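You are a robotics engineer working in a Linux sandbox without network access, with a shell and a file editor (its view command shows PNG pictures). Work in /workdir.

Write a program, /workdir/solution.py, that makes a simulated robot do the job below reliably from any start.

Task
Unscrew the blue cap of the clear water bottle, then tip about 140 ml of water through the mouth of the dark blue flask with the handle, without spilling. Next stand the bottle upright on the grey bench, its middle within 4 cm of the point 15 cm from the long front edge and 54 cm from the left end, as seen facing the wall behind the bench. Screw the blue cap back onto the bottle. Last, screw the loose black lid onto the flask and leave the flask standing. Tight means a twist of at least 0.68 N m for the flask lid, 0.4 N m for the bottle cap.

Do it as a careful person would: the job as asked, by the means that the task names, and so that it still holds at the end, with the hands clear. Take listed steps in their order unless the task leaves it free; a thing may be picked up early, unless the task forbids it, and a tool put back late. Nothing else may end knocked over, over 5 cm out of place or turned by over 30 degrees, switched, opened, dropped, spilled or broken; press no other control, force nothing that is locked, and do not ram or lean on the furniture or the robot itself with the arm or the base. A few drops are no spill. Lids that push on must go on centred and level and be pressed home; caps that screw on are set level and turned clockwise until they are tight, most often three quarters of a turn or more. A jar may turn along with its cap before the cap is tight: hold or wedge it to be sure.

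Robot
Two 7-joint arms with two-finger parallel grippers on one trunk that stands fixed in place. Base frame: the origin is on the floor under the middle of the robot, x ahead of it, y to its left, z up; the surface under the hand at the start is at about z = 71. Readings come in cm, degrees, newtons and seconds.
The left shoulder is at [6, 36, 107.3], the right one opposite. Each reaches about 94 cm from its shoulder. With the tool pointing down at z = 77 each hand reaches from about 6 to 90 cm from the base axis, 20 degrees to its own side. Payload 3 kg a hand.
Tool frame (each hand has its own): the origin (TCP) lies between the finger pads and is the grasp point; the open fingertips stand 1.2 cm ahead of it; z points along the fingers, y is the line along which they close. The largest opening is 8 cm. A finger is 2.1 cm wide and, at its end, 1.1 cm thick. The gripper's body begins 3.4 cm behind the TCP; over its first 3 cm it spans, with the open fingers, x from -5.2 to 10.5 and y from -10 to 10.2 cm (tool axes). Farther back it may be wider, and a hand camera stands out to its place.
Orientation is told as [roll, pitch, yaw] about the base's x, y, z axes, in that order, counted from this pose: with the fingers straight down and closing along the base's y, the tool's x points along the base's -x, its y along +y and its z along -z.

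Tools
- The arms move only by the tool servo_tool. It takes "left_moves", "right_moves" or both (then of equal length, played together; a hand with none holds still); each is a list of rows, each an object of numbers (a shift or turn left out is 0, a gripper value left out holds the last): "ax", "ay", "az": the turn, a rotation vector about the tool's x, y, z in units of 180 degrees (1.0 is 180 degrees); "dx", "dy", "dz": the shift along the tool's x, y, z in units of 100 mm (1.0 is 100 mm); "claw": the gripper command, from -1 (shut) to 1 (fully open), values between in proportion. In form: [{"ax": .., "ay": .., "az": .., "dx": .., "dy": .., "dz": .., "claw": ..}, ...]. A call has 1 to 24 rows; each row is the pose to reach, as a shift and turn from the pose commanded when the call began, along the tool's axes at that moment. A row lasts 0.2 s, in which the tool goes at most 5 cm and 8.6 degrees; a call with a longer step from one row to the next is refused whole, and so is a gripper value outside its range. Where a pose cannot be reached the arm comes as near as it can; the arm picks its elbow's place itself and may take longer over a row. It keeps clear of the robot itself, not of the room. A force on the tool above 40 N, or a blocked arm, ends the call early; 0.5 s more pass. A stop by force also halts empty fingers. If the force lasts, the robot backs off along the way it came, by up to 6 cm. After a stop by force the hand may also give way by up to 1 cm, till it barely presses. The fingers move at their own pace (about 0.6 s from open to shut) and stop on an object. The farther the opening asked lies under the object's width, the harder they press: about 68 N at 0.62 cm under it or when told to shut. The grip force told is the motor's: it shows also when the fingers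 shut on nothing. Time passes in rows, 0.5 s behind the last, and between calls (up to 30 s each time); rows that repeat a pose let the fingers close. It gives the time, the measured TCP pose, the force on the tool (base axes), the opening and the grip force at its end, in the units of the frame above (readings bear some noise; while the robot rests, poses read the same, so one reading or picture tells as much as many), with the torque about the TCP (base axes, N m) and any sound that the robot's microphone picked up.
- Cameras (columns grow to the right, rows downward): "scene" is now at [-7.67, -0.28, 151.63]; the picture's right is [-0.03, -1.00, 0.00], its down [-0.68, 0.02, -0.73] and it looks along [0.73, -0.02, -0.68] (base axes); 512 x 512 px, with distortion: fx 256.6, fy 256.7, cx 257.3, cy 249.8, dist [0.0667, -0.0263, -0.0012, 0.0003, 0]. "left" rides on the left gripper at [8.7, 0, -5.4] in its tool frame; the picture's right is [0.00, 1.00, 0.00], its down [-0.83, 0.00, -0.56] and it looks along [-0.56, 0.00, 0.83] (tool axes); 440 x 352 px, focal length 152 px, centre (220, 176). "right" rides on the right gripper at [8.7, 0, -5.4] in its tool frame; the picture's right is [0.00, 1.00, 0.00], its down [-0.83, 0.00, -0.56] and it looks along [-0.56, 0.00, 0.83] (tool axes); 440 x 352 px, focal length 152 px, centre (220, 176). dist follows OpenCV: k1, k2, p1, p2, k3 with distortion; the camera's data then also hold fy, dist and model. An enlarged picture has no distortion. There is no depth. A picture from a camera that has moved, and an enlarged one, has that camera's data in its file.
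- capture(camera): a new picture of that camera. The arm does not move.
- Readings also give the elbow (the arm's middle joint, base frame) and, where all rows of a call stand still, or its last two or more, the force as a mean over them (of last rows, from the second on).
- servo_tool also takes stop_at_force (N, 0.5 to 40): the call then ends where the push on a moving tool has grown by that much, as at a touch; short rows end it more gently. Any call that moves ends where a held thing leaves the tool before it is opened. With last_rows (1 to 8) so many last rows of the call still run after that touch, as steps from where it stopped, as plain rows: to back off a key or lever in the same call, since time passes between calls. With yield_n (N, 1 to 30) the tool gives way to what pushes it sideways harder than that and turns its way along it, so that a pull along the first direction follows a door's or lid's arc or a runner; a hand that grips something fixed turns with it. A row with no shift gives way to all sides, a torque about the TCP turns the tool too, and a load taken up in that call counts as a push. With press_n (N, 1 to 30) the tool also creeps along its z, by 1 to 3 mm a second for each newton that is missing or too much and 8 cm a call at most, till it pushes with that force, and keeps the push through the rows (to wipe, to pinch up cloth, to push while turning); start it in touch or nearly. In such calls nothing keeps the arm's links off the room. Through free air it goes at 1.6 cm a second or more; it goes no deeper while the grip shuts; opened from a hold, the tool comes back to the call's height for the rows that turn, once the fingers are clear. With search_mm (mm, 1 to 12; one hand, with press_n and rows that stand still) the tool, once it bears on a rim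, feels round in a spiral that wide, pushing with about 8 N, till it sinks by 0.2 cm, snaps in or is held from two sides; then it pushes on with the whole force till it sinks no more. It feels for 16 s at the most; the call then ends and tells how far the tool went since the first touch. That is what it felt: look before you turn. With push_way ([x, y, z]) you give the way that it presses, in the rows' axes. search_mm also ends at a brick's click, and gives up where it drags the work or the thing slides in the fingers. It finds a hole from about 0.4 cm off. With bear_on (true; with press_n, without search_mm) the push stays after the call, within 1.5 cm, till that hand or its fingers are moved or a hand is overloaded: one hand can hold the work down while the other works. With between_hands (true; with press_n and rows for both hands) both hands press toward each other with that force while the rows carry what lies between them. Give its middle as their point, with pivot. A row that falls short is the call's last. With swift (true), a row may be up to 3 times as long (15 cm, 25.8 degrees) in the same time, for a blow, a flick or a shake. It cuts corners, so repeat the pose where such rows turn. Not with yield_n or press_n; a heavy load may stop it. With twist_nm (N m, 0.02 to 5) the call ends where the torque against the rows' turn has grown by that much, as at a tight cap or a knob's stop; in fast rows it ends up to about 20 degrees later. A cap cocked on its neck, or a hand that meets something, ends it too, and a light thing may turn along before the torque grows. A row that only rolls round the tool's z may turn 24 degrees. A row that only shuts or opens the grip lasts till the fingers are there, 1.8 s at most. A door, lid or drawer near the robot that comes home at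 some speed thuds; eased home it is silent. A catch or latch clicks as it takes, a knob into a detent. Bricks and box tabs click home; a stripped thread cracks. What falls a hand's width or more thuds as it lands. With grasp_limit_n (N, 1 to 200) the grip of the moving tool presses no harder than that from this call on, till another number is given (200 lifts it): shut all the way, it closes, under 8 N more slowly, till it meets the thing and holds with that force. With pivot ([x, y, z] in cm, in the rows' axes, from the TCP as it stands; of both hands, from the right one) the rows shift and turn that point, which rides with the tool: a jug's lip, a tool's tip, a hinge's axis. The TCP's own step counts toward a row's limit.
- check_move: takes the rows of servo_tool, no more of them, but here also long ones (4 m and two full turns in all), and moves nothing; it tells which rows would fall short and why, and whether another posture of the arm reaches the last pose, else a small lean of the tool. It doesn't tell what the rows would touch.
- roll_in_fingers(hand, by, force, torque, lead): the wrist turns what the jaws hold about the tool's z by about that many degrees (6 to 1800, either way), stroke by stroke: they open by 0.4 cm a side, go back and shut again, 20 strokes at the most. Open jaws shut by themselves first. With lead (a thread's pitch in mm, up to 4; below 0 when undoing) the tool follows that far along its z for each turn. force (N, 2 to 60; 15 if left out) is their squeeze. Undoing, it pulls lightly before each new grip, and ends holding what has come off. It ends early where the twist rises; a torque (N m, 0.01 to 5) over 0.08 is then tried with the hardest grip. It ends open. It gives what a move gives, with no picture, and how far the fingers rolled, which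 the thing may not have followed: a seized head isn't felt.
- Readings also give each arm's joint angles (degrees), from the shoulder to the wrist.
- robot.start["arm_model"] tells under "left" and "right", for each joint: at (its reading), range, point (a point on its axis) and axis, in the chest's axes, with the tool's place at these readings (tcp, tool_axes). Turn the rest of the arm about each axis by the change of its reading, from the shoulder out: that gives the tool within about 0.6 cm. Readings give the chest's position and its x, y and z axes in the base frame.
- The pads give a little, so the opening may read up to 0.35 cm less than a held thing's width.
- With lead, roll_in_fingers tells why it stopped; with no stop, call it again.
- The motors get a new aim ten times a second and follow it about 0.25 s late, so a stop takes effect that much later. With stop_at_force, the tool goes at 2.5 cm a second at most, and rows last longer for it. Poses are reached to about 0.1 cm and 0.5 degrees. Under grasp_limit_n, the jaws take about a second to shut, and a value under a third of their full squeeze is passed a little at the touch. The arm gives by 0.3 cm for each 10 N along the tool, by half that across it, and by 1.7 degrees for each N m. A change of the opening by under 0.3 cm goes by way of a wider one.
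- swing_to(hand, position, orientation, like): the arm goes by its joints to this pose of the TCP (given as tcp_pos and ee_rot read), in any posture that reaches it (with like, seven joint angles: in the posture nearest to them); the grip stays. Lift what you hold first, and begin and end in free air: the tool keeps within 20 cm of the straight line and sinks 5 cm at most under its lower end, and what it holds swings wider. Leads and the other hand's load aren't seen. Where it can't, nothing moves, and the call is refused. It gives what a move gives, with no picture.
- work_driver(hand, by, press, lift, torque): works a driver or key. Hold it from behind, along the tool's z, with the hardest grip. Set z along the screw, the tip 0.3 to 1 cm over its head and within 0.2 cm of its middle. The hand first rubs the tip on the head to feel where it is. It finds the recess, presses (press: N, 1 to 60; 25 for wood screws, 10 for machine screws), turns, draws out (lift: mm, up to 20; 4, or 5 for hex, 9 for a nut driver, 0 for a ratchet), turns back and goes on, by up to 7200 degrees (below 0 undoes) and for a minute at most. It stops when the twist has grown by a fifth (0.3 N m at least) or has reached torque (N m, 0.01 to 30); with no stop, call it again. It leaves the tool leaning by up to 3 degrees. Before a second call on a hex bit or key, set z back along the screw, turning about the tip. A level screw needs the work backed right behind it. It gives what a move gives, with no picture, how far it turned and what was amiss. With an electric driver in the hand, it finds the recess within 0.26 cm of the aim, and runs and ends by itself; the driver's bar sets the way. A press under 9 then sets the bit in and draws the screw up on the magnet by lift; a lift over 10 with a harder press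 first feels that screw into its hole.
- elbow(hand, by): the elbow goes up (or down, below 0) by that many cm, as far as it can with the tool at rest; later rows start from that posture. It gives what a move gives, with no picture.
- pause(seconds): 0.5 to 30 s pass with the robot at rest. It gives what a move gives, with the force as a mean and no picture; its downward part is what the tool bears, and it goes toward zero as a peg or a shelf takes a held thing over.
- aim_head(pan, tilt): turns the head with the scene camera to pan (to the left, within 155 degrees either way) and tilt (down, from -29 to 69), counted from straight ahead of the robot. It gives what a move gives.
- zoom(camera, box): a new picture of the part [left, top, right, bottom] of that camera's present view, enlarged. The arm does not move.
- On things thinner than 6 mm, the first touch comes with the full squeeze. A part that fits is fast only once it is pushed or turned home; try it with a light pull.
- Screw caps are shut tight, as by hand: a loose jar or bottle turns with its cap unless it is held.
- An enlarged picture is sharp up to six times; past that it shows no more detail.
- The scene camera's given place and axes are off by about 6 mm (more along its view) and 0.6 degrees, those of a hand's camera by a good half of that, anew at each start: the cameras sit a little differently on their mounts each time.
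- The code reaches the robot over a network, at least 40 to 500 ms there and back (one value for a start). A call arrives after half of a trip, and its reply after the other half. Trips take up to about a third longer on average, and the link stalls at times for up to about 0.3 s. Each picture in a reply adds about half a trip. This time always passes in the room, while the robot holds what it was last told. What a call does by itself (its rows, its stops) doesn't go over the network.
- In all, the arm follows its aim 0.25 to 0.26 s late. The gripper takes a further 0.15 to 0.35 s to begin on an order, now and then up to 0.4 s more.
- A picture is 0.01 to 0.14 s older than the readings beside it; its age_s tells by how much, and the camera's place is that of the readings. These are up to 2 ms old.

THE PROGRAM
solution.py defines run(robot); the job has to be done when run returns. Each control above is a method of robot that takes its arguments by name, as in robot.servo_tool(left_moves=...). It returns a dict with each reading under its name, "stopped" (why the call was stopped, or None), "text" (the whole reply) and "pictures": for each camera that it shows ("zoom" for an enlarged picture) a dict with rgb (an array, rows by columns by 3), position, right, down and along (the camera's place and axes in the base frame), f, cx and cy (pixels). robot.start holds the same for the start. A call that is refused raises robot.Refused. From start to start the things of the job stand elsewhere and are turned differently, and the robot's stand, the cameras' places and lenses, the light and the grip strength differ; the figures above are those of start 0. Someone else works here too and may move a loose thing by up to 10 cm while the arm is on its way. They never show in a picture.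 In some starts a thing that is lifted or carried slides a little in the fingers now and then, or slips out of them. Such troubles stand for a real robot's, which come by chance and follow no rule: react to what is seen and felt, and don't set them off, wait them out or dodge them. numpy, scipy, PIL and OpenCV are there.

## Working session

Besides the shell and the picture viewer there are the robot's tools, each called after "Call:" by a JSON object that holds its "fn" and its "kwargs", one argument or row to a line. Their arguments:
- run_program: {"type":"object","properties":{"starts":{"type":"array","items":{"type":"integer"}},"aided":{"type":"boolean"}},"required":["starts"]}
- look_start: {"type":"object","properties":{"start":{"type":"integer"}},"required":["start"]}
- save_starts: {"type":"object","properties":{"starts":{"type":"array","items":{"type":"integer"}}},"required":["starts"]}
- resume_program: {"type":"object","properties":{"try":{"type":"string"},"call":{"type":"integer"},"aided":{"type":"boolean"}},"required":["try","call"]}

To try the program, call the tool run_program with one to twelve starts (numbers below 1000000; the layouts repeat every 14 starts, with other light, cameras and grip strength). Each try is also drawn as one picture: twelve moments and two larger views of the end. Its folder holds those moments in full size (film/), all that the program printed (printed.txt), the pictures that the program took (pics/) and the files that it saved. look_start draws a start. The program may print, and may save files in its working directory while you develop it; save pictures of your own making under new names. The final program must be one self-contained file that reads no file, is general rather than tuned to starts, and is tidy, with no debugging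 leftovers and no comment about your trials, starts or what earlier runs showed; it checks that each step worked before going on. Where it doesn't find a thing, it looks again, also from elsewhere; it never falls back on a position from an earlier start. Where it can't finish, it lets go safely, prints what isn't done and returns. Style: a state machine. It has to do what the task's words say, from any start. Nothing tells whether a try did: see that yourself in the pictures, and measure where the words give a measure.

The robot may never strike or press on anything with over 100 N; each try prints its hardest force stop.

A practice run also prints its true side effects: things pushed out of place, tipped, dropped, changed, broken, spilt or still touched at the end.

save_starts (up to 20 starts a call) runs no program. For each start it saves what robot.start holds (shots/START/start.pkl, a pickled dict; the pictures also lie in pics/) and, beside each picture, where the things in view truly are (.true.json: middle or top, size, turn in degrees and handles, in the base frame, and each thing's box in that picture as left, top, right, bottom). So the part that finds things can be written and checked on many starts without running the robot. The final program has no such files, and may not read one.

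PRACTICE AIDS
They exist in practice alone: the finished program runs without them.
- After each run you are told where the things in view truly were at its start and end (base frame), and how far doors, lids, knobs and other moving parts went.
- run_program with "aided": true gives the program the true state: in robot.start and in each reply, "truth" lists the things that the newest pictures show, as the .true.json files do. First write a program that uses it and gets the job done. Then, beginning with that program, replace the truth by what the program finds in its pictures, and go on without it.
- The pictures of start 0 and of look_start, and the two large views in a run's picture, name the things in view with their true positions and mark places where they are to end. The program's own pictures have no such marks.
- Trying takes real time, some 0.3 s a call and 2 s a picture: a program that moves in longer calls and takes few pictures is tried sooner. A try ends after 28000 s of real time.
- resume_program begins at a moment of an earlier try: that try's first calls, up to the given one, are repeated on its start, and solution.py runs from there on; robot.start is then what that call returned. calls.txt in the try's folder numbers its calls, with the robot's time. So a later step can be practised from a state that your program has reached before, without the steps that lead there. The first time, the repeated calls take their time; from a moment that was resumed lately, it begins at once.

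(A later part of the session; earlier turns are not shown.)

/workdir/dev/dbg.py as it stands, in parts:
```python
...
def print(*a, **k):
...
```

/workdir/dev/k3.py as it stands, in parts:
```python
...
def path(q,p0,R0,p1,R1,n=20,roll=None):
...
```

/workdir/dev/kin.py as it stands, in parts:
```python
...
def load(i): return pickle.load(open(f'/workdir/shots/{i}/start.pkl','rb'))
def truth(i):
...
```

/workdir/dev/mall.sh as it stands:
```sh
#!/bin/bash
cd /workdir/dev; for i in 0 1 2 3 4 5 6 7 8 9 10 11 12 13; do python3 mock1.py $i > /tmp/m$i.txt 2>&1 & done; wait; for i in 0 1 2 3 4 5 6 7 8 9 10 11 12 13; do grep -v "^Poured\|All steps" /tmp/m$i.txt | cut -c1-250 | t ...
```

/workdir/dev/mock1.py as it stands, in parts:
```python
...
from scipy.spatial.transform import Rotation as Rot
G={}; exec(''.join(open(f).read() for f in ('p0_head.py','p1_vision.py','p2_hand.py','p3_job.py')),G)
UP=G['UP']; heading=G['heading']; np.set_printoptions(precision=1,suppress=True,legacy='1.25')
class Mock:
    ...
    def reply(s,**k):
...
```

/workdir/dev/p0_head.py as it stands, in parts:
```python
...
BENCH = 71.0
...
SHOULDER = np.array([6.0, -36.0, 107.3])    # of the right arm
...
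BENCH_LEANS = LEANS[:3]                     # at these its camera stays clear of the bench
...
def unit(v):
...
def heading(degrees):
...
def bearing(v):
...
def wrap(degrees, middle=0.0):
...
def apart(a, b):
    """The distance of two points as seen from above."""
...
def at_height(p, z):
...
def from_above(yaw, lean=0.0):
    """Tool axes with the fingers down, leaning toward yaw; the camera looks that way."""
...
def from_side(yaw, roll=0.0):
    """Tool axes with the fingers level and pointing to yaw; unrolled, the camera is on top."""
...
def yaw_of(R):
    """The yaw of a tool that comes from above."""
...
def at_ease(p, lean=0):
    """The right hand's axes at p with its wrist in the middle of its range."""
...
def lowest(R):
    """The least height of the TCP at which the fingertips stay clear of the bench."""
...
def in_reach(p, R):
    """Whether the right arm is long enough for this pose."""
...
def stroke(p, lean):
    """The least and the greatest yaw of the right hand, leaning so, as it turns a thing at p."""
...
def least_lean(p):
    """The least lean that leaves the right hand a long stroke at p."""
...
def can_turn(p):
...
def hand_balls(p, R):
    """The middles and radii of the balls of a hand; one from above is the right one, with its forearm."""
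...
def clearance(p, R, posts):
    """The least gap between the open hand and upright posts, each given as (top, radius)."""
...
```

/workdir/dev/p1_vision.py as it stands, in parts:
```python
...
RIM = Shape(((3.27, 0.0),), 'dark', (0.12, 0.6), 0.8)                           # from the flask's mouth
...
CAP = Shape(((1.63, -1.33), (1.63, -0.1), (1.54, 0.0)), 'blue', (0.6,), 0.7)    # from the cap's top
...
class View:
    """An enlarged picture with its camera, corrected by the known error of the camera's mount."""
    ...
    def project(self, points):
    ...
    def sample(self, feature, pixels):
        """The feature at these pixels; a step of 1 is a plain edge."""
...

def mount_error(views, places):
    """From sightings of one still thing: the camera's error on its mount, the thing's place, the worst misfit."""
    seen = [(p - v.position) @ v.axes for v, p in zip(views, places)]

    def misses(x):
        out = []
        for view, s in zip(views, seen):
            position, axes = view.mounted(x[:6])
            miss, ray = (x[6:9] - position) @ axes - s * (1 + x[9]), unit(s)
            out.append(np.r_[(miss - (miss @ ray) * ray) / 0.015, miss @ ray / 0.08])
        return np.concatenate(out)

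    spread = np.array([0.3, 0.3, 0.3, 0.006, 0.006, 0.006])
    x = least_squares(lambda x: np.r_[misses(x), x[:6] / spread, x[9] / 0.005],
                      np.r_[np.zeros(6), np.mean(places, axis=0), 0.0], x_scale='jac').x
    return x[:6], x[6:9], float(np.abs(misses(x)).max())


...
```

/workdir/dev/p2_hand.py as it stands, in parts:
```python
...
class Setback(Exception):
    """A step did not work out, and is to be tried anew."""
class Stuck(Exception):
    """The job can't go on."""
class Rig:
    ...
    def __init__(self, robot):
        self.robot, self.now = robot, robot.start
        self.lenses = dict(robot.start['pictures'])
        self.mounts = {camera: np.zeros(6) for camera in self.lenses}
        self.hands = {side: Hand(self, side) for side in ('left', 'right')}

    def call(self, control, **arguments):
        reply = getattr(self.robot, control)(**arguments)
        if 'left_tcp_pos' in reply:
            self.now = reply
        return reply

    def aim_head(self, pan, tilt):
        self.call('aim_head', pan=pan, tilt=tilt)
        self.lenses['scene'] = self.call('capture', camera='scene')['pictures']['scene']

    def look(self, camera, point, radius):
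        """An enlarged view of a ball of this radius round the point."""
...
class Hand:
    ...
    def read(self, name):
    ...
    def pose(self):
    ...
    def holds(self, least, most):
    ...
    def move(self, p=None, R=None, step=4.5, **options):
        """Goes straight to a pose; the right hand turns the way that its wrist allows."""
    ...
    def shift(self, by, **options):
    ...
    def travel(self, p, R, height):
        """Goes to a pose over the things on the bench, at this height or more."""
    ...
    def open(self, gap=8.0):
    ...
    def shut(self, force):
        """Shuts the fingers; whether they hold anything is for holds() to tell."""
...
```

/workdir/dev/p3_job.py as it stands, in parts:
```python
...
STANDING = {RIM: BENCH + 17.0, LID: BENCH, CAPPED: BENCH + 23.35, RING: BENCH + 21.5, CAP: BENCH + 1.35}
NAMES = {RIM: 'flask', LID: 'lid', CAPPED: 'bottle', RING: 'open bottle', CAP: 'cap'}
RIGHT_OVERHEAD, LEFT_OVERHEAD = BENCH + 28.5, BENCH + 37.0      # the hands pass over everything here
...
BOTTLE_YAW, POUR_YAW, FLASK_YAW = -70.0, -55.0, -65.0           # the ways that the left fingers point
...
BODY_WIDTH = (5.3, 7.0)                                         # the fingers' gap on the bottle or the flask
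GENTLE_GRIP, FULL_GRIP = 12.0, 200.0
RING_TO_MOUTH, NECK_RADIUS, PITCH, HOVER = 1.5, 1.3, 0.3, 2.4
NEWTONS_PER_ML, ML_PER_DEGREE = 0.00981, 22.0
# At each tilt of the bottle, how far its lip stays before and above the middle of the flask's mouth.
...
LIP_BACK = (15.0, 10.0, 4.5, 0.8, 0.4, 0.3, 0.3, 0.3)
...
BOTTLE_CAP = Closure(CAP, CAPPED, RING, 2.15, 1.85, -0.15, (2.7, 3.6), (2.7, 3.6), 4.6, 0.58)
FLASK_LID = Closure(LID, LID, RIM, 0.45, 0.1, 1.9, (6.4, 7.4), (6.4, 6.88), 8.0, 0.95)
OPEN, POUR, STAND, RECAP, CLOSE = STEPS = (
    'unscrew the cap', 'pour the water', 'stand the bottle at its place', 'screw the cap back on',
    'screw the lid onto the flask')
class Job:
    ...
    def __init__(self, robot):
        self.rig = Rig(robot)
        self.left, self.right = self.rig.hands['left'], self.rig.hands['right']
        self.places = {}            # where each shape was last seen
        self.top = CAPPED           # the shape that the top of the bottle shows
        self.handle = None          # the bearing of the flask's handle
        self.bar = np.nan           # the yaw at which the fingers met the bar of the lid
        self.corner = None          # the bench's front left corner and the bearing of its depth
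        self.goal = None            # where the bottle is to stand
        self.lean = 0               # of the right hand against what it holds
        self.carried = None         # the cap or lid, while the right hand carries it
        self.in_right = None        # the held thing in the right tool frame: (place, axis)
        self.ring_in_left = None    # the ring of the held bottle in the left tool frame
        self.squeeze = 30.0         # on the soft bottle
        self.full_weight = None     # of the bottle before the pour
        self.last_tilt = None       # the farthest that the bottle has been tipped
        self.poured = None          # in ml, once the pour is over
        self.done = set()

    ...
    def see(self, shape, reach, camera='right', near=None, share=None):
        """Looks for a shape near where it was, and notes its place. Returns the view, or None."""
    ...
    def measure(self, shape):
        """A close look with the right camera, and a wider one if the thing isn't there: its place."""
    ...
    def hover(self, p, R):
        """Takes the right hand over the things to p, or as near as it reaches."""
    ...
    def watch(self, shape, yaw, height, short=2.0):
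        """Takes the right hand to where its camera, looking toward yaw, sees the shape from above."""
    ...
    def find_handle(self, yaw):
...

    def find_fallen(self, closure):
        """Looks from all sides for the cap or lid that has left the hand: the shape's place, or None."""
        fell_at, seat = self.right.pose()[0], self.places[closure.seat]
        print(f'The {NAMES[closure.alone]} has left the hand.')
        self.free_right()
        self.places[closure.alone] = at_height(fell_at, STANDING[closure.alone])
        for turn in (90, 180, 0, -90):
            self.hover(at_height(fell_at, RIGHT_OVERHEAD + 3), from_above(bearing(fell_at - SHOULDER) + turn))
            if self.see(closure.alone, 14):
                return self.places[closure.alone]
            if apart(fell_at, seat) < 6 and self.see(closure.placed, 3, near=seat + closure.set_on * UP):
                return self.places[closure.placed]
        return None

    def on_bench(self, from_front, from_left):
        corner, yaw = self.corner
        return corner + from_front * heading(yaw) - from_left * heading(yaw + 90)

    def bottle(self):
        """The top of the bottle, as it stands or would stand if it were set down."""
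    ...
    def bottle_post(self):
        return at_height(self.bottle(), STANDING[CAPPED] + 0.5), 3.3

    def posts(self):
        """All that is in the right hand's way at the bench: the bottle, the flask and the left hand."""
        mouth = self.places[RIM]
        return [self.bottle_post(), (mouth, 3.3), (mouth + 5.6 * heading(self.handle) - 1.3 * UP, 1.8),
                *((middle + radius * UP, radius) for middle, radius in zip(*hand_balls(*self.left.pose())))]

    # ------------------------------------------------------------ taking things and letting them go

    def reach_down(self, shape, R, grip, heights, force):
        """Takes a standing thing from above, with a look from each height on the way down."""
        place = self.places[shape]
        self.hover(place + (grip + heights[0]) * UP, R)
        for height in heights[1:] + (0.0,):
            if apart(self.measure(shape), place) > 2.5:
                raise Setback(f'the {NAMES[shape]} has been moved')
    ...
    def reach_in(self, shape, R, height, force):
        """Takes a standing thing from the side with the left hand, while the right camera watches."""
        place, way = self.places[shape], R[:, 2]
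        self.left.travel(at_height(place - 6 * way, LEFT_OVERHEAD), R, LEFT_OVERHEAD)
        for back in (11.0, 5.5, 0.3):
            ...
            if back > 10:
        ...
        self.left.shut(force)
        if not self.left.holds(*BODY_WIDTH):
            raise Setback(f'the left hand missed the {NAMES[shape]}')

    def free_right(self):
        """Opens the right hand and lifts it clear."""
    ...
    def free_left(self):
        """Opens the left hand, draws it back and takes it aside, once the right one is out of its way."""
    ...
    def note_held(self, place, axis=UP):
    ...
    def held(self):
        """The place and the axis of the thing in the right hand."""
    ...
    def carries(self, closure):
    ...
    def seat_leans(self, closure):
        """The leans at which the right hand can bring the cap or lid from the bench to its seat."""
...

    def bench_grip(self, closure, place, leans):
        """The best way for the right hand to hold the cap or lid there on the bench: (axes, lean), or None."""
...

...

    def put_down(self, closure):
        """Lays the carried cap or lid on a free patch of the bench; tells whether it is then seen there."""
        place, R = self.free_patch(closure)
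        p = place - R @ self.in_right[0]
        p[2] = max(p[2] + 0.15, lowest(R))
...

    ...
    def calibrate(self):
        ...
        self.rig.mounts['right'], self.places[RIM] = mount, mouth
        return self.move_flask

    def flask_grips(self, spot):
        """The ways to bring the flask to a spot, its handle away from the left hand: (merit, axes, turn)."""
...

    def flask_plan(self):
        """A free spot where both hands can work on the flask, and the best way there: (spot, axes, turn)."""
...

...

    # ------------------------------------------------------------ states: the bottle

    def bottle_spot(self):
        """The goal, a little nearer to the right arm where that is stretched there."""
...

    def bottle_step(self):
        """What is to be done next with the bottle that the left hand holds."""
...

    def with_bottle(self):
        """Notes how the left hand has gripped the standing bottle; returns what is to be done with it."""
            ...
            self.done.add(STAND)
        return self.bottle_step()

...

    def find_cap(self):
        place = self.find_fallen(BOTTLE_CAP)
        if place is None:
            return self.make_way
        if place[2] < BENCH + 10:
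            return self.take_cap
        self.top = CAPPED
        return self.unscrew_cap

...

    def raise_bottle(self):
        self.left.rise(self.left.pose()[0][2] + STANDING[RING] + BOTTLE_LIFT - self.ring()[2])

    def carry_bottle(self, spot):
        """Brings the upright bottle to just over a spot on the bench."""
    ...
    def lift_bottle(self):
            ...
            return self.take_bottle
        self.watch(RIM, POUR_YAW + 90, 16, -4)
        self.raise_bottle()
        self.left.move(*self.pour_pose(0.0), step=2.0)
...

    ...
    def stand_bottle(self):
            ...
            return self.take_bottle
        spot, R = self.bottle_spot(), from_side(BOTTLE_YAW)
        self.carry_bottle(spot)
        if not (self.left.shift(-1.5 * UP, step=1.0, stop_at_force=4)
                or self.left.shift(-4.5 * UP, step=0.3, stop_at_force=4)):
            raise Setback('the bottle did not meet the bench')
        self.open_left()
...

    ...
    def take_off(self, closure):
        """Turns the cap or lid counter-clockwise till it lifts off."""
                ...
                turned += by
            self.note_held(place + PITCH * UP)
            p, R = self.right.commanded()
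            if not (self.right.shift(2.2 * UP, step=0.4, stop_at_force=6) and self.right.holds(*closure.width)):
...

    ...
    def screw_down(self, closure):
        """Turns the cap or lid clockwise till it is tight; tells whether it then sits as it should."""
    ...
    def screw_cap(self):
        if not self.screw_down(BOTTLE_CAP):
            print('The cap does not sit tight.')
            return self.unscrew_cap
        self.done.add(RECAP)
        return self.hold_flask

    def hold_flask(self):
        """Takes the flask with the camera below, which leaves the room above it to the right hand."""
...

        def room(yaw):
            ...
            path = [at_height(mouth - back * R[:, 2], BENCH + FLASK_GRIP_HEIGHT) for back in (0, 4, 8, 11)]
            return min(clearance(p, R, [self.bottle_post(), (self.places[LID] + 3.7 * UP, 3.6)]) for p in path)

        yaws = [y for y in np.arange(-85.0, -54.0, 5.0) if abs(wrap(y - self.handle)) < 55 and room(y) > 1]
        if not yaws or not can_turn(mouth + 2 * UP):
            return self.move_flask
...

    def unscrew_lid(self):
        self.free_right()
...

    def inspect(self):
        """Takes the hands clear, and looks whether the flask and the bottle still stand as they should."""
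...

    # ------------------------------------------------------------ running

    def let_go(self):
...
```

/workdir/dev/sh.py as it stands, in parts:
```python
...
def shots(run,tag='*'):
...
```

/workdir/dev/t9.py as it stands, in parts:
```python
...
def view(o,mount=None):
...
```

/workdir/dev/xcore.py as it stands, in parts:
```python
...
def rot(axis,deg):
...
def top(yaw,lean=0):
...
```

View /tmp/inv.png

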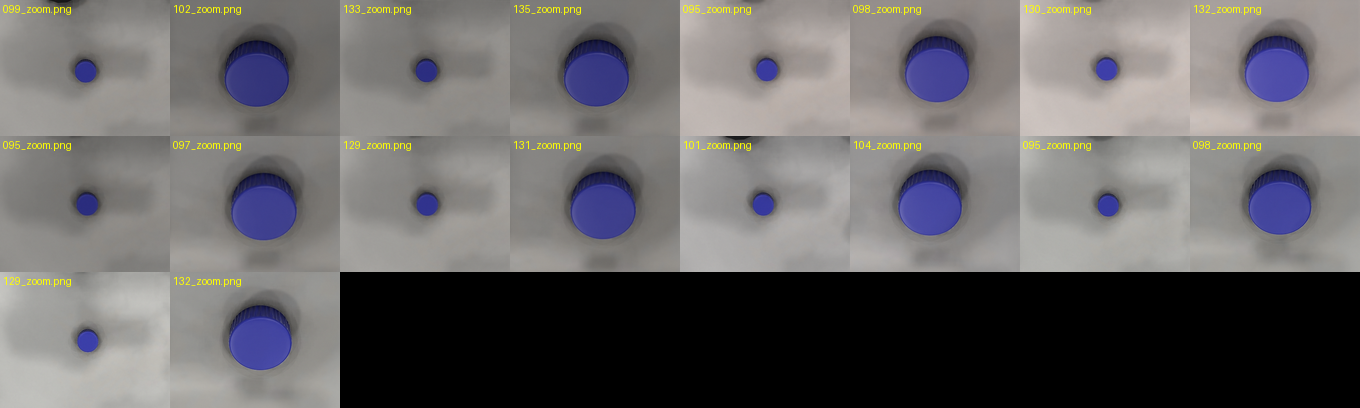

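```bash
cd /workdir/runs; python3 - <<'E'
import glob,pickle,os
F=[]
for d in sorted(glob.glob('013_*')):
    S=pickle.load(open(d+'/shots.pkl','rb')); Z=sorted(glob.glob(d+'/pics/*_zoom.png'))
    F+=[Z[s['zoom']-1] for s in S if s['tag']=='drop']
d='016_start19'; T=pickle.load(open(d+'/trace.pkl','rb')); Z=sorted(glob.glob(d+'/pics/*_zoom.png'))
F+=[Z[t['zoom']-1] for t in T if t.get('name')=='cap' and t.get('fit')][:8]
open('/tmp/f.txt','w').write(' '.join(F))
E
python3 ../tile.py /tmp/inv.png 8 170 $(cat /tmp/f.txt); grep "see cap" 016_start19/log.txt | cut -c1-110 | head -12; grep -A3 -m1 "stop=4" 013_start12/log.txt | cut -c1-200;  grep -B2 -m1 "l45" 013_start12/log.txt | cut -c1-200;  grep -m3 "l4[45]" 013_start12/log.txt | cut -c1-200
```

```text
   86 z25 see cap [68.31,14.56,71.98] s1.00 a0.0 yaw 111.0 tilt 180 ERR [-0.19,0.26,-0.42]
   88 z26 see cap [68.40,14.38,72.67] s1.00 a0.0 yaw 111.0 tilt 180 ERR [-0.10,0.08,0.27]
   93 z27 see cap [68.44,14.36,72.71] s1.00 a0.0 yaw 111.0 tilt 180 ERR [-0.06,0.06,0.31]
   97 z28 see cap [68.42,14.42,72.58] s1.00 a0.0 yaw 111.0 tilt 180 ERR [-0.08,0.12,0.18]
   99 z29 see cap [68.42,14.39,72.50] s1.00 a0.0 yaw 111.0 tilt 180 ERR [-0.08,0.09,0.10]
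   108 z30 see cap [79.59,-8.20,72.61] s1.00 a0.0 yaw -159.0 tilt 180 ERR [-0.11,0.00,0.21]
   177 z51 see cap [79.59,-8.17,72.70] s1.00 a0.0 yaw -159.0 tilt 180 ERR [-0.11,0.03,0.30]
   182 z52 see cap [79.62,-8.16,72.63] s1.00 a0.0 yaw -159.0 tilt 180 ERR [-0.08,0.04,0.23]
   186 z53 see cap [79.58,-8.14,72.63] s1.00 a0.0 yaw -159.0 tilt 180 ERR [-0.12,0.06,0.23]
   190 z54 see cap [79.60,-8.18,72.64] s1.00 a0.0 yaw -159.0 tilt 180 ERR [-0.10,0.02,0.24]
36 t62 move_flask R8 stop=4 [49.41,-1.51,87.23] y-42 l0.4 F[-0.1,-0.2,-2.9] T0.01 g6.59/38 STOP7 
37 t64 move_flask>free_right R1  [49.37,-1.54,87.23] y-42 l0.4 F[-0.08,-0.11,-0.51] T0.04 g8.02/0 
38 t66 move_flask>free_right R5  [49.29,-1.74,99.48] y-42 l0.4 F[-1.0,-0.4,-0.4] T-0.01 g8.02/0 
   39 z16 see flask [49.40,-1.53,88.12] s1.00 a0.0 yaw -34.0 tilt 0 ERR [0.04,-0.10,0.12]
90 t176  R14  [64.53,-10.42,81.01] y114 l0.1 F[0.5,1.0,0.1] T-0.01 g4.96/0  hardest press of base, trunk or arm so far: 45 N
92 t178  R1  [64.53,-10.42,81.02] y113 l0.1 F[0.1,0.14,0.14] T-0.01 g5.97/0  hardest press of base, trunk or arm so far: 45 N
93 t180  R9  [64.67,-11.19,81.78] y104 l45.0 F[0.2,-0.1,-0.5] T-0.01 g5.97/0  hardest press of base, trunk or arm so far: 45 N
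79 t150  R9  [64.32,-10.45,81.80] y103 l44.6 F[2.4,-0.1,0.2] T0.00 g6.01/0 
93 t180  R9  [64.67,-11.19,81.78] y104 l45.0 F[0.2,-0.1,-0.5] T-0.01 g5.97/0  hardest press of base, trunk or arm so far: 45 N
94 t183  R12 stop=4 [65.19,-10.65,78.49] y103 l44.3 F[0.1,0.3,0.0] T0.02 g5.97/0 STOP row 7 (right hand): the arm was blocked (forearm on something outside); the commanded pose is now the measured one
```

View /tmp/inv.png

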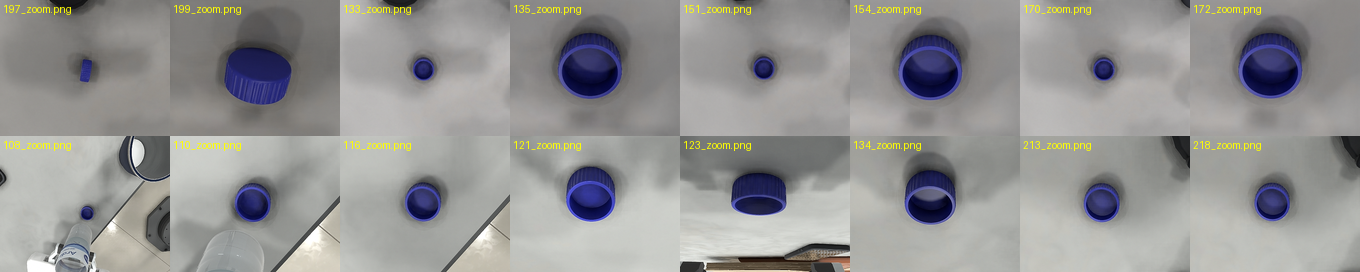

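```bash
cd /workdir/dev; for p in p0_head p1_vision p2_hand p3_job; do cp $p.py ${p}_v3.txt; done; python3 - <<'E'
s=open('p3_job.py').read()
def rep(a,b,n=1):
    global s
    assert s.count(a)==n,(s.count(a),a)
    s=s.replace(a,b)
def between(a,b,new):
    global s
    i=s.index(a); j=s.index(b,i); s=s[:i]+new+s[j:]

rep("""        self.goal = None            # where the bottle is to stand
""","""        self.goal = None            # where the bottle is to stand
        self.flask_spot = None      # where both hands can work on the flask
""")
between("    def find_fallen(","    def on_bench(",'''    def find_fallen(self, closure):
        """Looks from all sides for the cap or lid that has left the hand: its place, or None."""
        fell_at, seat = self.right.pose()[0], self.places[closure.seat]
        print(f'The {NAMES[closure.alone]} has left the hand.')
        self.free_right()
        self.places[closure.alone] = at_height(fell_at, STANDING[closure.alone])
        for turn in (90, 180, 0, -90):
            self.hover(at_height(fell_at, RIGHT_OVERHEAD + 3), from_above(bearing(fell_at - SHOULDER) + turn))
            if self.see(closure.alone, 14):
                return self.places[closure.alone]
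            if apart(fell_at, seat) < 6 and self.see(closure.placed, 3, near=seat + closure.set_on * UP):
                self.hover(seat + 9 * UP, at_ease(seat, least_lean(seat + 2 * UP)))
                return self.places[closure.placed]
        return None

''')
between("    def posts(self):","    # ------------------------------------------------------------ taking things",'''    def posts(self, closure, *mouths):
        """All that is in the right hand's way to the cap or lid on the bench, with the flask at these places."""
        posts = [(middle + radius * UP, radius) for middle, radius in zip(*hand_balls(*self.left.pose()))]
        for mouth in mouths or [self.places[RIM]]:
            posts += [(mouth, 3.3), (mouth + 5.6 * heading(self.handle) - 1.3 * UP, 1.8)]
        return posts + [self.bottle_post()] + ([self.lid_post()] if closure is BOTTLE_CAP else [])

''')
rep('''        return at_height(self.bottle(), STANDING[CAPPED] + 0.5), 3.3
''','''        return at_height(self.bottle(), STANDING[CAPPED] + 0.5), 3.3

    def lid_post(self):
        return at_height(self.places[LID], BENCH + 3.7), 3.6
''')
rep("[self.bottle_post(), (self.places[LID] + 3.7 * UP, 3.6)]","[self.bottle_post(), self.lid_post()]")

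between("    def bench_grip(","    def put_down(",'''    def bench_grip(self, closure, place, posts, leans=BENCH_LEANS, spare=0.0):
        """The best way for the right hand to hold the cap or lid there on the bench: (axes, lean), or None."""
        grip, grips = at_height(place, STANDING[closure.alone] + closure.grip), []
        for lean in leans:
            for yaw in np.arange(*stroke(grip, lean), 10.0):
                R = from_above(yaw, lean)
                gap = clearance(grip, R, posts)
                if gap > 0.8 + spare and in_reach(grip + spare * unit(grip - SHOULDER), R):
                    effort = 0.1 * lean + 0.02 * abs(wrap(yaw - yaw_of(at_ease(grip, lean))))
                    on_bar = closure is FLASK_LID and abs(wrap(2 * (yaw - self.bar))) < 90
                    grips.append((min(gap, 3.5) - effort - 20 * on_bar, yaw, lean))
        if not grips:
            return None
        _, yaw, lean = max(grips)
        return from_above(yaw, lean), lean

    def watch_on_bench(self, closure):
        place = self.places[closure.alone]
        return self.watch(closure.alone, yaw_of(at_ease(place)), RIGHT_OVERHEAD - place[2])

    def pick_up(self, closure):
        """Measures the seat and takes the cap or lid off the bench; tells whether there was room for that."""
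        self.free_right()
        leans = self.seat_leans(closure)
        if STAND in self.done:
            seat = self.places[closure.seat]
            self.hover(seat + 9 * UP, at_ease(seat, leans[0]))
            self.measure(closure.seat)
        place, posts = self.watch_on_bench(closure), self.posts(closure)
        grip = self.bench_grip(closure, place, posts, leans) or self.bench_grip(closure, place, posts)
        if grip is None:
            return False
        R, self.lean = grip
        self.right.open(min(closure.opening + 1.2, 8.0))
        self.reach_down(closure.alone, R, closure.grip, (12.0, 4.5), 60.0)
        if not self.right.holds(*closure.wall):
            self.bar = yaw_of(R) if closure is FLASK_LID else self.bar
            raise Setback(f'the right hand did not get a good hold of the {NAMES[closure.alone]}')
        self.note_held(self.places[closure.alone])
        self.carried = closure
        return True

    def patches(self, closure):
        """The patches of the bench for the cap or lid, those first that are near and in nobody's way."""
        here, pour_start = self.right.pose()[0], self.flask_spot + LIP_BACK[0] * heading(POUR_YAW + 90)
        shunned = [(p, 13.0) for p in (self.places[RIM], self.flask_spot, pour_start, self.goal, self.bottle())]
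        if closure is BOTTLE_CAP:
            shunned.append((self.places[LID], 10.0))

        def cost(patch):
            return 0.05 * apart(patch, here) + sum(max(gap - apart(patch, p), 0.0) for p, gap in shunned)

        grid = (self.on_bench(*p) for p in product(range(12, 21, 2), range(60, 111, 2)))
        return [at_height(patch, STANDING[closure.alone]) for patch in sorted(grid, key=cost)]

    def free_patch(self, closure):
        """A patch where the cap or lid can be laid now and be picked up later: (place, the hand's axes)."""
        posts, later = self.posts(closure, self.places[RIM], self.flask_spot), self.seat_leans(closure)
        for patch in self.patches(closure):
            grip = self.bench_grip(closure, patch, posts, [min(self.lean, BENCH_LEANS[-1])])
            if grip and self.bench_grip(closure, patch, posts, later, spare=0.8):
                return patch, grip[0]
        raise Stuck(f'there is no room for the {NAMES[closure.alone]}')

''')

between("    def flask_plan(self):","    # ------------------------------------------------------------ states: the bottle",'''    def flask_plan(self, spots):
        """The first of these spots that the flask can be brought to, and the best way there: (spot, axes, turn)."""
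        mouth, shunned = self.places[RIM], [(self.places[LID], 7.5), (self.bottle(), 11.5)]
        if self.top is RING:
            shunned.append((self.places[CAP], 5.5))
        for spot in spots:
            spot = at_height(spot, mouth[2])
            if all(apart(p, q) > gap for p in np.linspace(mouth, spot, 7)[1:] for q, gap in shunned):
                best = max(self.flask_grips(spot), key=lambda grip: grip[0], default=None)
                if best:
                    return spot, *best[1:]
        return None

    def carry_flask(self, spot, R, by):
        """Takes the flask by its rim and brings it, just clear of the bench, to the spot."""
        self.reach_down(RIM, R, -0.9, (10.0, 3.5), 40.0)
        if not self.right.holds(*BODY_WIDTH):
            raise Setback('the right hand missed the flask')
        self.note_held(self.places[RIM])
        self.right.shift(0.8 * UP, step=1.0)
        R = rot(UP, by) @ R
        try:
            self.right.move(spot - R @ self.in_right[0] + 0.8 * UP, R, step=2.0)
            self.right.shift(-1.5 * UP, step=0.3, stop_at_force=4)
        finally:
            self.places[RIM] = at_height(self.held()[0], STANDING[RIM])
        self.handle = wrap(self.handle + by)
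        self.free_right()
        if apart(self.measure(RIM), spot) > 2:
            raise Setback('the flask did not get to its spot')

    def move_flask(self):
        """Brings the flask to where both hands can work on it."""
        self.free_right()
        if RECAP in self.done:
            self.free_left()
        self.find_handle(bearing(self.places[RIM] - SHOULDER) + 90)
        if self.ring_in_left is None:
            self.see(CAPPED, 13, 'scene')
        self.see(LID, 13, 'scene')
        offsets = sorted(product((0, 3, 6, 9), (0, -3, 3, 6, 9)), key=np.linalg.norm)
        spots = (self.on_bench(6.5 + deeper, GOAL_FROM_LEFT + 21.0 + aside) for deeper, aside in offsets)
        plan = self.flask_plan(p for p in spots if apart(p, self.places[LID]) > 14 and apart(p, self.goal) > 19)
        if plan and (apart(plan[0], self.places[RIM]) > 2 or abs(wrap(self.handle - FLASK_YAW)) > 40):
            self.carry_flask(*plan)
        self.flask_spot = self.places[RIM]
        return self.next_step()

    def next_step(self):
        """The state that takes the job on from what is done so far."""
        if {STAND, RECAP} <= self.done:
            return self.inspect if CLOSE in self.done else self.hold_flask
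        if self.ring_in_left is None:
            return self.take_bottle
        if self.poured is None:
            return self.lift_bottle if self.top is RING else self.unscrew_cap
        return self.take_cap if STAND in self.done else self.stand_bottle

''')
between("    def bottle_step(self):","    def with_bottle(","")
s=s.replace("self.bottle_step()","self.next_step()")
rep('''        self.free_right()
        if not can_turn(self.bottle()):
            return self.stand_bottle
''','''        self.free_right()
        if not self.left.holds(*BODY_WIDTH):
            return self.take_bottle
        if not can_turn(self.bottle()):
            return self.stand_bottle
''')
between("    def find_cap(self):","    def raise_bottle(",'')
rep('''        self.watch(RIM, POUR_YAW + 90, 16, -4)
''','''        if apart(self.watch(RIM, POUR_YAW + 90, 16, -4), self.flask_spot) > 3:
            return self.move_flask
''')
rep('''        spot, R = self.bottle_spot(), from_side(BOTTLE_YAW)
        self.carry_bottle(spot)
''','''        spot, R = self.bottle_spot(), from_side(BOTTLE_YAW)
        if self.top is RING and apart(self.places[CAP], spot) < 6:
            return self.make_way
        self.carry_bottle(spot)
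''')
rep('''            self.note_held(place + PITCH * UP)
''','''            if not self.left.holds(*BODY_WIDTH):
                raise Setback('the left hand has lost its hold')
            self.note_held(place + PITCH * UP)
''')
rep('''        if not self.screw_down(BOTTLE_CAP):
            print('The cap does not sit tight.')
            return self.unscrew_cap
        self.done.add(RECAP)
        return self.hold_flask
''','''        if not self.screw_down(BOTTLE_CAP):
            print('The cap does not sit tight.')
            return self.unscrew_cap
        if STAND in self.done:
            self.done.add(RECAP)
        return self.next_step()
''')
rep("        if not yaws or not can_turn(mouth + 2 * UP):","        if not yaws or apart(mouth, self.flask_spot) > 3:")
rep('''            return self.move_flask
        return self.set_lid if self.lean in self.seat_leans(FLASK_LID) else self.park_lid
''','''            return self.make_way
        ready = self.left.holds(*BODY_WIDTH) and self.lean in self.seat_leans(FLASK_LID)
        return self.set_lid if ready else self.park_lid
''')
i=s.index("    def unscrew_lid(self):"); j=s.index("    def inspect(self):")
s=s[:i]+s[j:]
rep('''    # ------------------------------------------------------------ running
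''','''    # ------------------------------------------------------------ states: after a mishap

    def find_cap(self):
        """A cap that has fallen onto the neck is caught in the thread, and only turns clockwise."""
        place = self.find_fallen(BOTTLE_CAP)
        if place is None:
            return self.make_way
        if place[2] < BENCH + 10:
            return self.next_step()
        self.top = CAPPED
        return self.screw_cap

    def find_lid(self):
        place = self.find_fallen(FLASK_LID)
        if place is None:
            return self.make_way
        if place[2] < BENCH + 10:
            return self.take_lid
        return self.screw_lid if apart(place, self.places[RIM]) < 0.4 else self.unscrew_lid

    def unscrew_lid(self):
        self.free_right()
        self.left.shut(FULL_GRIP)
        self.take_off(FLASK_LID)
        return self.park_lid

    def park_lid(self):
        return self.hold_flask if self.carries(FLASK_LID) and self.put_down(FLASK_LID) else self.find_lid

    def make_way(self):
        """Takes the left hand aside, and the flask too if need be, to leave room round the cap or lid."""
        closure = FLASK_LID if RECAP in self.done else BOTTLE_CAP
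        self.free_right()
        if closure is FLASK_LID:
            self.free_left()
        elif self.left.holds(*BODY_WIDTH):
            self.done.discard(STAND)
            self.carry_bottle(self.on_bench(GOAL_FROM_FRONT, GOAL_FROM_LEFT - 22))
        else:
            return self.take_bottle
        place, mouth = self.watch_on_bench(closure), self.places[RIM]
        if not self.bench_grip(closure, place, self.posts(closure)):
            spots = (at_height(self.on_bench(*p), mouth[2]) for p in product(range(7, 23, 3), range(66, 100, 3)))
            plan = self.flask_plan(spot for spot in sorted(spots, key=lambda p: apart(p, mouth))
                                   if self.bench_grip(closure, place, self.posts(closure, spot), spare=0.8))
            if plan is None:
                raise Stuck(f'the {NAMES[closure.alone]} is out of reach')
            self.carry_flask(*plan)
        return self.take_lid if closure is FLASK_LID else self.take_cap

    # ------------------------------------------------------------ running
''')
open('p3_job.py','w').write(s)

s=open('p2_hand.py').read()
rep('''        self.hands = {side''','''        self.bumps = 0
        self.hands = {side''')
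rep('''        if 'left_tcp_pos' in reply:
            self.now = reply
''','''        if 'left_tcp_pos' in reply:
            self.now = reply
        if any(words in (reply['stopped'] or '') for words in ('passed its limit', 'blocked')):
            self.bumps += 1
            if self.bumps > 2:
                raise Stuck('an arm keeps running into something')
''')
open('p2_hand.py','w').write(s)
E
time ./mall.sh
```

```text
== start 0 ()    laid cap [  7.  -28.    1.3] yaw 0 lean 20     end 535 set_lid:7(45) screw_lid:3(45) 
== start 1 ()    laid cap [  7.  -16.    1.3] yaw 87 lean 0     end 518 unscrew_cap:7(25) set_lid:7(45) screw_lid:3(45) 
== start 2 ()    laid cap [  7.  -16.    1.3] yaw 83 lean 0     end 517 unscrew_cap:6(25) set_lid:7(45) screw_lid:3(45) 
== start 3 ()    laid cap [  7.  -28.    1.3] yaw -248 lean 0     end 516 set_lid:7(45) screw_lid:3(45) 
== start 4 ()    laid cap [  7.  -14.    1.3] yaw -259 lean 0    MOCK ('short', 'left', 'inspect') [ 39.1  13.5 103.9] 0.6 0.6 [   0.  -27.   15.  173.  127.   75. -150.]     end 521 unscrew_cap:5(25) set_lid:6(45) screw_lid:3(45) inspect:8(25) 
== start 5 ()    laid cap [  5.  -30.    1.3] yaw 70 lean 20     end 571 screw_cap:7(25) set_lid:7(45) screw_lid:3(45) 
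== start 6 ()    laid cap [  7.  -16.    1.3] yaw 83 lean 0     end 521 unscrew_cap:7(25) set_lid:7(45) screw_lid:3(45) 
== start 7 ()    laid cap [  5.  -30.    1.3] yaw 72 lean 32     end 566 screw_cap:7(25) set_lid:7(45) screw_lid:3(45) 
== start 8 ()    laid cap [  7.  -28.    1.3] yaw -244 lean 0     end 541 unscrew_cap:6(25) set_lid:7(45) screw_lid:3(45) 
== start 9 ()    laid cap [  7.  -16.    1.3] yaw -173 lean 0     end 523 unscrew_cap:5(25) set_lid:7(45) screw_lid:3(45) inspect:8(25) 
== start 10 ()    laid cap [  7.  -12.    1.3] yaw 90 lean 20     end 538 set_lid:7(45) screw_lid:3(45) 
== start 11 ()    laid cap [  7.  -16.    1.3] yaw 83 lean 0     end 517 unscrew_cap:6(25) set_lid:7(45) screw_lid:3(45) 
== start 12 ()    laid cap [  7.  -16.    1.3] yaw 83 lean 0     end 521 unscrew_cap:6(25) set_lid:7(45) screw_lid:3(45) 
== start 13 ()    laid cap [  7.  -16.    1.3] yaw 81 lean 0     end 518 unscrew_cap:6(25) set_lid:7(45) screw_lid:3(45) 
real	1m49.002s
user	3m31.363s
sys	0m3.587s
```

```bash
cd /workdir/dev; cat > g2.py <<'E'
import numpy as np
G={}; exec(open('p0_head.py').read(),G); globals().update({k:v for k,v in G.items() if not k.startswith('__')})
def best(p,P,l,sp):
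    return max([-9]+[clearance(p,from_above(y,l),P) for y in np.arange(*stroke(p,l),10.) if in_reach(p+sp*unit(p-SHOULDER),from_above(y,l))])
for fr,ls in (((60,-1),(0,20)),((55,4),(0,)),((60,9),(0,20)),((75,4),(20,32))):
    front=np.array([*fr,71.]); m=front+[-6.5,-5,17]
    P=[(m,3.3),(m+5.6*heading(-65)-1.3*UP,1.8)]; L=[(front+[-1,-21.9,3.7],3.6)]
    print(fr,'y=-10..-20')
    for x in (9,7,5,3):
        print('%2d'%x,' | '.join(' '.join('%4.1f'%best(front+[x,y,1.2],Q,l,.5) for y in range(-10,-21,-2)) for l in ls for Q in (P,P+L)))
E
python3 g2.py; python3 - <<'E'
import sys; sys.path.insert(0,'/workdir/dev')
import kin,numpy as np
for i in (0,5):
    T=kin.truth(i); f=np.array(T['bench front']['top'])
    for n,t in T.items():
        c=np.array(t.get('centre',t.get('top')))-f
        if c[0]<25 and abs(c[2])<15 and -60<c[1]<60: print(i,n,c.round(1),t.get('size'),t.get('yaw'))
E
```

```text
(60, -1) y=-10..-20
 9 -1.6 -0.9 -0.1  1.0  2.3  3.6 | -1.6 -0.9 -0.1  1.0  2.3  3.6 | -0.0  1.4  2.2  3.8  5.4  7.1 | -0.0  1.4  2.1  1.6  1.3  1.0
 7 -2.3 -1.6 -0.7  0.5  1.8  3.2 | -2.3 -1.6 -0.7  0.5  1.8  2.9 | -0.7  0.7  1.1  2.8  4.6  6.5 | -0.7  0.7  1.0  0.7  0.4  0.5
 5 -2.6 -1.9 -1.0  0.2  1.6  3.0 | -2.6 -1.9 -1.0  0.2  1.6  1.6 | -2.1 -0.4  0.2  2.1  4.1  6.0 | -2.1 -0.4 -0.6  0.4  0.3  0.0
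 3 -2.5 -1.9 -0.9  0.3  1.7  3.1 | -2.5 -1.9 -0.9  0.3  0.3  0.8 | -2.7 -0.7  1.3  1.9  3.9  5.9 | -2.7 -1.6 -0.9 -0.7  0.2  0.3
(55, 4) y=-10..-20
 9 -1.1 -0.4  0.6  1.7  3.0  4.4 | -1.1 -0.4  0.6  1.7  3.0  4.4
 7 -1.9 -1.1 -0.0  1.2  2.5  4.0 | -1.9 -1.1 -0.0  1.2  2.5  2.9
 5 -2.3 -1.4 -0.3  0.9  2.3  3.8 | -2.3 -1.4 -0.3  0.9  1.9  1.6
 3 -2.3 -1.4 -0.3  1.0  2.4  3.9 | -2.3 -1.4 -0.3  0.7  0.5  0.8
(60, 9) y=-10..-20
 9 -1.0 -0.2  0.8  2.0  3.3  4.7 | -1.0 -0.2  0.8  2.0  3.3  4.5 |  0.8  2.2  3.5  5.1  6.8  8.5 |  0.8  2.2  2.1  1.6  1.3  1.0
 7 -1.8 -0.9  0.2  1.5  2.8  4.3 | -1.8 -0.9  0.2  1.5  2.8  2.9 | -0.5  0.7  2.3  4.1  5.9  7.8 | -0.5  0.7  1.0  0.7  0.5  0.5
 5 -2.2 -1.3 -0.1  1.2  2.6  4.2 | -2.2 -1.3 -0.1  1.2  2.0  1.6 | -0.8 -0.4  1.5  3.4  5.4  7.4 | -0.8 -0.4  0.9  0.4  0.3  0.0
 3 -2.2 -1.3 -0.1  1.2  2.7  4.2 | -2.2 -1.3 -0.1  0.7  0.4  0.8 | -1.5  0.5  1.3  3.2  5.2  7.2 | -1.5  0.2 -0.9  0.3  0.2  0.3
(75, 4) y=-10..-20
 9 -9.0 -9.0 -0.7  1.8  3.5  5.1 | -9.0 -9.0 -1.8 -1.1  1.3  1.0 | -1.8 -0.2  1.3  2.6  5.3  7.1 | -1.8 -1.3 -0.4  0.5  0.1  0.1
 7 -3.0 -1.2  0.0  1.6  4.6  6.5 | -3.0 -1.9 -0.8  0.3  0.4  0.5 | -1.4 -0.7  0.9  4.0  5.9  7.8 | -1.4 -0.9 -0.4  0.1 -0.2 -0.2
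 5 -2.1 -1.2  0.2  2.1  4.1  6.0 | -2.1 -1.2 -0.6  0.4  0.3  0.0 | -2.2 -0.4  1.5  3.5  5.4  7.4 | -2.2 -1.0 -0.3 -0.2 -0.2 -0.2
 3 -2.7 -0.7 -0.0  1.9  3.9  5.9 | -2.7 -1.6 -1.9 -0.7  0.2  0.3 | -1.3 -0.6  1.3  2.9  4.8  6.7 | -1.3 -2.0 -1.9 -0.3 -0.2 -0.2
0 water bottle [ 5.5 17.9 11.5] [6.5, 6.5, 23.0] 157.0
0 flask [-7.9  4.5  8.5] [10.7, 6.5, 17.0] 13.0
0 bench front [0. 0. 0.] [132.0, 22.0] -90.0
0 flask lid [ -1.  -21.9   1.8] [7.2, 7.0, 3.7] -90.0
5 water bottle [-8.6 16.5 11.5] [6.5, 6.5, 23.0] -18.0
5 flask [ 2.6 -3.3  8.5] [10.7, 6.5, 17.0] -105.0
5 bench front [0. 0. 0.] [132.0, 22.0] -90.0
```

```bash
cd /workdir; python3 - <<'E'
import sys; sys.path.insert(0,'dev')
import kin,numpy as np,cv2
out=[]
for i in (0,5,9):
    st=kin.load(i); T=kin.truth(i); f=np.array(T['bench front']['top']); P=st['pictures']['scene']
    xs=np.arange(30,-16,-.125); ys=np.arange(10,-60,-.125)
    X=np.stack(np.broadcast_arrays(xs[:,None]+f[0],ys[None]+f[1],71.),-1)
    d=(X-P['position'])@np.column_stack([P['right'],P['down'],P['along']]); n=d[...,:2]/d[...,2:]
    r2=(n**2).sum(-1,keepdims=True); k=P.get('dist',[0,0]); n=n*(1+k[0]*r2+k[1]*r2**2)
    im=cv2.remap(P['rgb'],(n*P['f']+[P['cx'],P['cy']]).astype(np.float32),None,cv2.INTER_CUBIC)
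    for x,y in ((7,-14),(7,-28),(5,-30),(11,-14)): cv2.circle(im,(int((10-y)*8),int((30-x)*8)),13,(255,0,0),1)
    out.append(cv2.resize(im,None,fx=.8,fy=.8))
cv2.imwrite('/tmp/top.png',np.hstack(out)[...,::-1])
E
```

```text
(no output)
```

View /tmp/top.png

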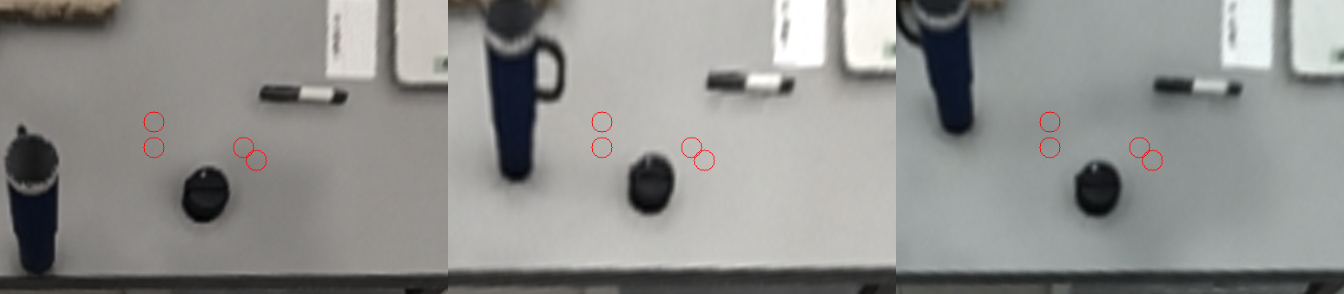

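```bash
cd /workdir/dev; cat > ed.py <<'E'
class Ed:
    def __init__(s,f): s.f=f; s.s=open(f).read()
    def rep(s,a,b,n=1):
        assert s.s.count(a)==n,(s.s.count(a),a)
        s.s=s.s.replace(a,b)
    def between(s,a,b,new):
        i=s.s.index(a); j=s.s.index(b,i); s.s=s.s[:i]+new+s.s[j:]
    def save(s): open(s.f,'w').write(s.s)
E
python3 - <<'E'
from ed import Ed
e=Ed('p3_job.py')
e.rep("range(12, 21, 2), range(60, 111, 2)","range(12, 23, 2), range(60, 113, 2)")
e.rep("later, spare=0.8)","later, spare=0.45)")
e.between("    def free_patch(","        p = place - R @ self.in_right[0]",'''    def free_patch(self, closure, patches):
        """The first patch where the cap or lid can be laid now and be picked up later: (place, the hand's axes)."""
        posts, later = self.posts(closure, self.places[RIM], self.flask_spot), self.seat_leans(closure)
        for patch in patches:
            grip = self.bench_grip(closure, patch, posts, [min(self.lean, BENCH_LEANS[-1])])
            if grip and self.bench_grip(closure, patch, posts, later, spare=0.45):
                return patch, grip[0]
        raise Stuck(f'there is no room for the {NAMES[closure.alone]}')

    def put_down(self, closure, patches=None):
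        """Lays the carried cap or lid on a free patch of the bench; tells whether it is then seen there."""
        place, R = self.free_patch(closure, patches or self.patches(closure))
''')
e.rep('''        place, posts = self.watch_on_bench(closure), self.posts(closure)
''','''        place, posts = self.watch_on_bench(closure), self.posts(closure)
        self.upturned = closure is BOTTLE_CAP and hollow(self.rig.look('right', place, 3.0), place)
''')
e.rep('''        self.in_right = None  ''','''        self.upturned = False       # whether that was picked up with its open side up
        self.in_right = None  ''')
e.rep('''            return self.make_way
        return self.set_cap if''','''            return self.make_way
        if self.upturned:
            return self.turn_cap_over
        return self.set_cap if''')
e.rep('''    def find_lid(self):''','''    def turn_cap_over(self):
        """Lays the upturned cap on a roomy patch, and turns it over there in two quarter turns."""
        posts = self.posts(BOTTLE_CAP)

        def leaning(place):
            return [from_above(bearing(place - SHOULDER) + 90, lean) for lean in TIPPING_LEANS]

        def roomy(patch):
            return all(in_reach(patch, R) and clearance(patch, R, posts) > 0.8 for R in leaning(patch))

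        if not (self.carries(BOTTLE_CAP) and self.put_down(BOTTLE_CAP, filter(roomy, self.patches(BOTTLE_CAP)))):
            return self.find_cap
        middle = at_height(self.places[CAP], BENCH + 0.7)
        before, after = leaning(middle)
        self.right.open(6.0)
        self.right.travel(middle + 8 * UP, before, RIGHT_OVERHEAD)
        for height in (1.65, 0.9):      # of the cap's middle, once it is turned
            self.right.move(at_height(middle, max(lowest(before), middle[2])), before, step=1.0, stop_at_force=4)
            self.right.shut(30.0)
            if not self.right.holds(*BOTTLE_CAP.wall):
                break
            self.note_held(middle)
            middle = at_height(middle, BENCH + height)
            grip = middle - after @ self.in_right[0]
            self.right.shift(3 * UP)
            self.right.move(grip + 3 * UP, after)
            self.right.move(at_height(grip, max(lowest(after), grip[2])), after, step=0.3, stop_at_force=3)
            self.right.open(6.0)
            self.right.shift(4 * UP)
            self.right.move(R=before)
        self.free_right()
        return self.next_step()

    def find_lid(self):''')
e.rep('''NEWTONS_PER_ML, ML''','''TIPPING_LEANS = (-50.0, 33.0)
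NEWTONS_PER_ML, ML''')
e.save()
e=Ed('p1_vision.py')
e.rep('''def mount_error(''','''def hollow(view, top):
    """Whether the cap shows its shaded inside there, and not its even top."""
    disc = top + np.array([0.0, 0.5, 0.9, 1.2])[:, None, None] * heading(np.arange(0.0, 360.0, 15.0))
    return bool(np.ptp(np.percentile(view.sample('dark', view.project(disc)), (10, 90))) > 0.3)


def mount_error(''')
e.save()
E
cat > h1.py <<'E'
import glob,pickle,json,cv2,numpy as np
G={}; exec(''.join(open(f).read() for f in('p0_head.py','p1_vision.py')),G); globals().update({k:v for k,v in G.items() if not k.startswith('__')})
for d in sorted(glob.glob('../runs/01[456]_*')):
    T=pickle.load(open(d+'/trace.pkl','rb')); Z=sorted(glob.glob(d+'/pics/*_zoom.png')); o=[]
    for t in T:
        if t.get('name')=='cap' and t.get('fit') and t['right'][0][2]>95 and t['fit'][0][2]<75:
            z=Z[t['zoom']-1]; j=json.load(open(z[:-3]+'json')); j['rgb']=cv2.imread(z)[...,::-1]
            v=View(j,t['mount']); top=t['fit'][0]
            disc = top + np.array([0.0, 0.5, 0.9, 1.2])[:, None, None] * heading(np.arange(0.0, 360.0, 15.0))
            o.append('%.2f'%np.ptp(np.percentile(v.sample('dark', v.project(disc)), (10, 90))))
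    print(d[8:].replace('start',''),*o[:4],end=' | ')
E
python3 h1.py
```

```text
014_201 0.31 | 014_205 0.29 | 014_210 0.19 | 014_217 0.30 | 014_218 0.25 | 014_220 0.16 | 015_300 0.26 | 015_301 0.31 | 015_302 0.20 | 015_303 0.21 | 015_304 0.17 | 015_305 0.28 | 015_306 0.27 | 015_307 0.20 | 015_308 0.20 | 015_309 0.06 | 015_310 0.20 | 015_311 0.21 | 016_14 | 016_15 0.83 1.38 1.38 1.34 | 016_16 0.15 0.05 0.04 0.04 | 016_17 0.20 0.03 0.04 0.04 | 016_18 0.12 0.18 0.23 0.55 | 016_19 0.94 1.10 1.53 1.30 | 016_20 0.23 0.18 0.05 0.06 | 016_21 0.31 0.27 0.15 0.11 | 016_22 0.28 0.03 0.06 0.06 | 016_23 | 016_24 0.05 0.03 0.02 0.02 | 016_25 0.37 0.29 0.04 0.04 | 
```

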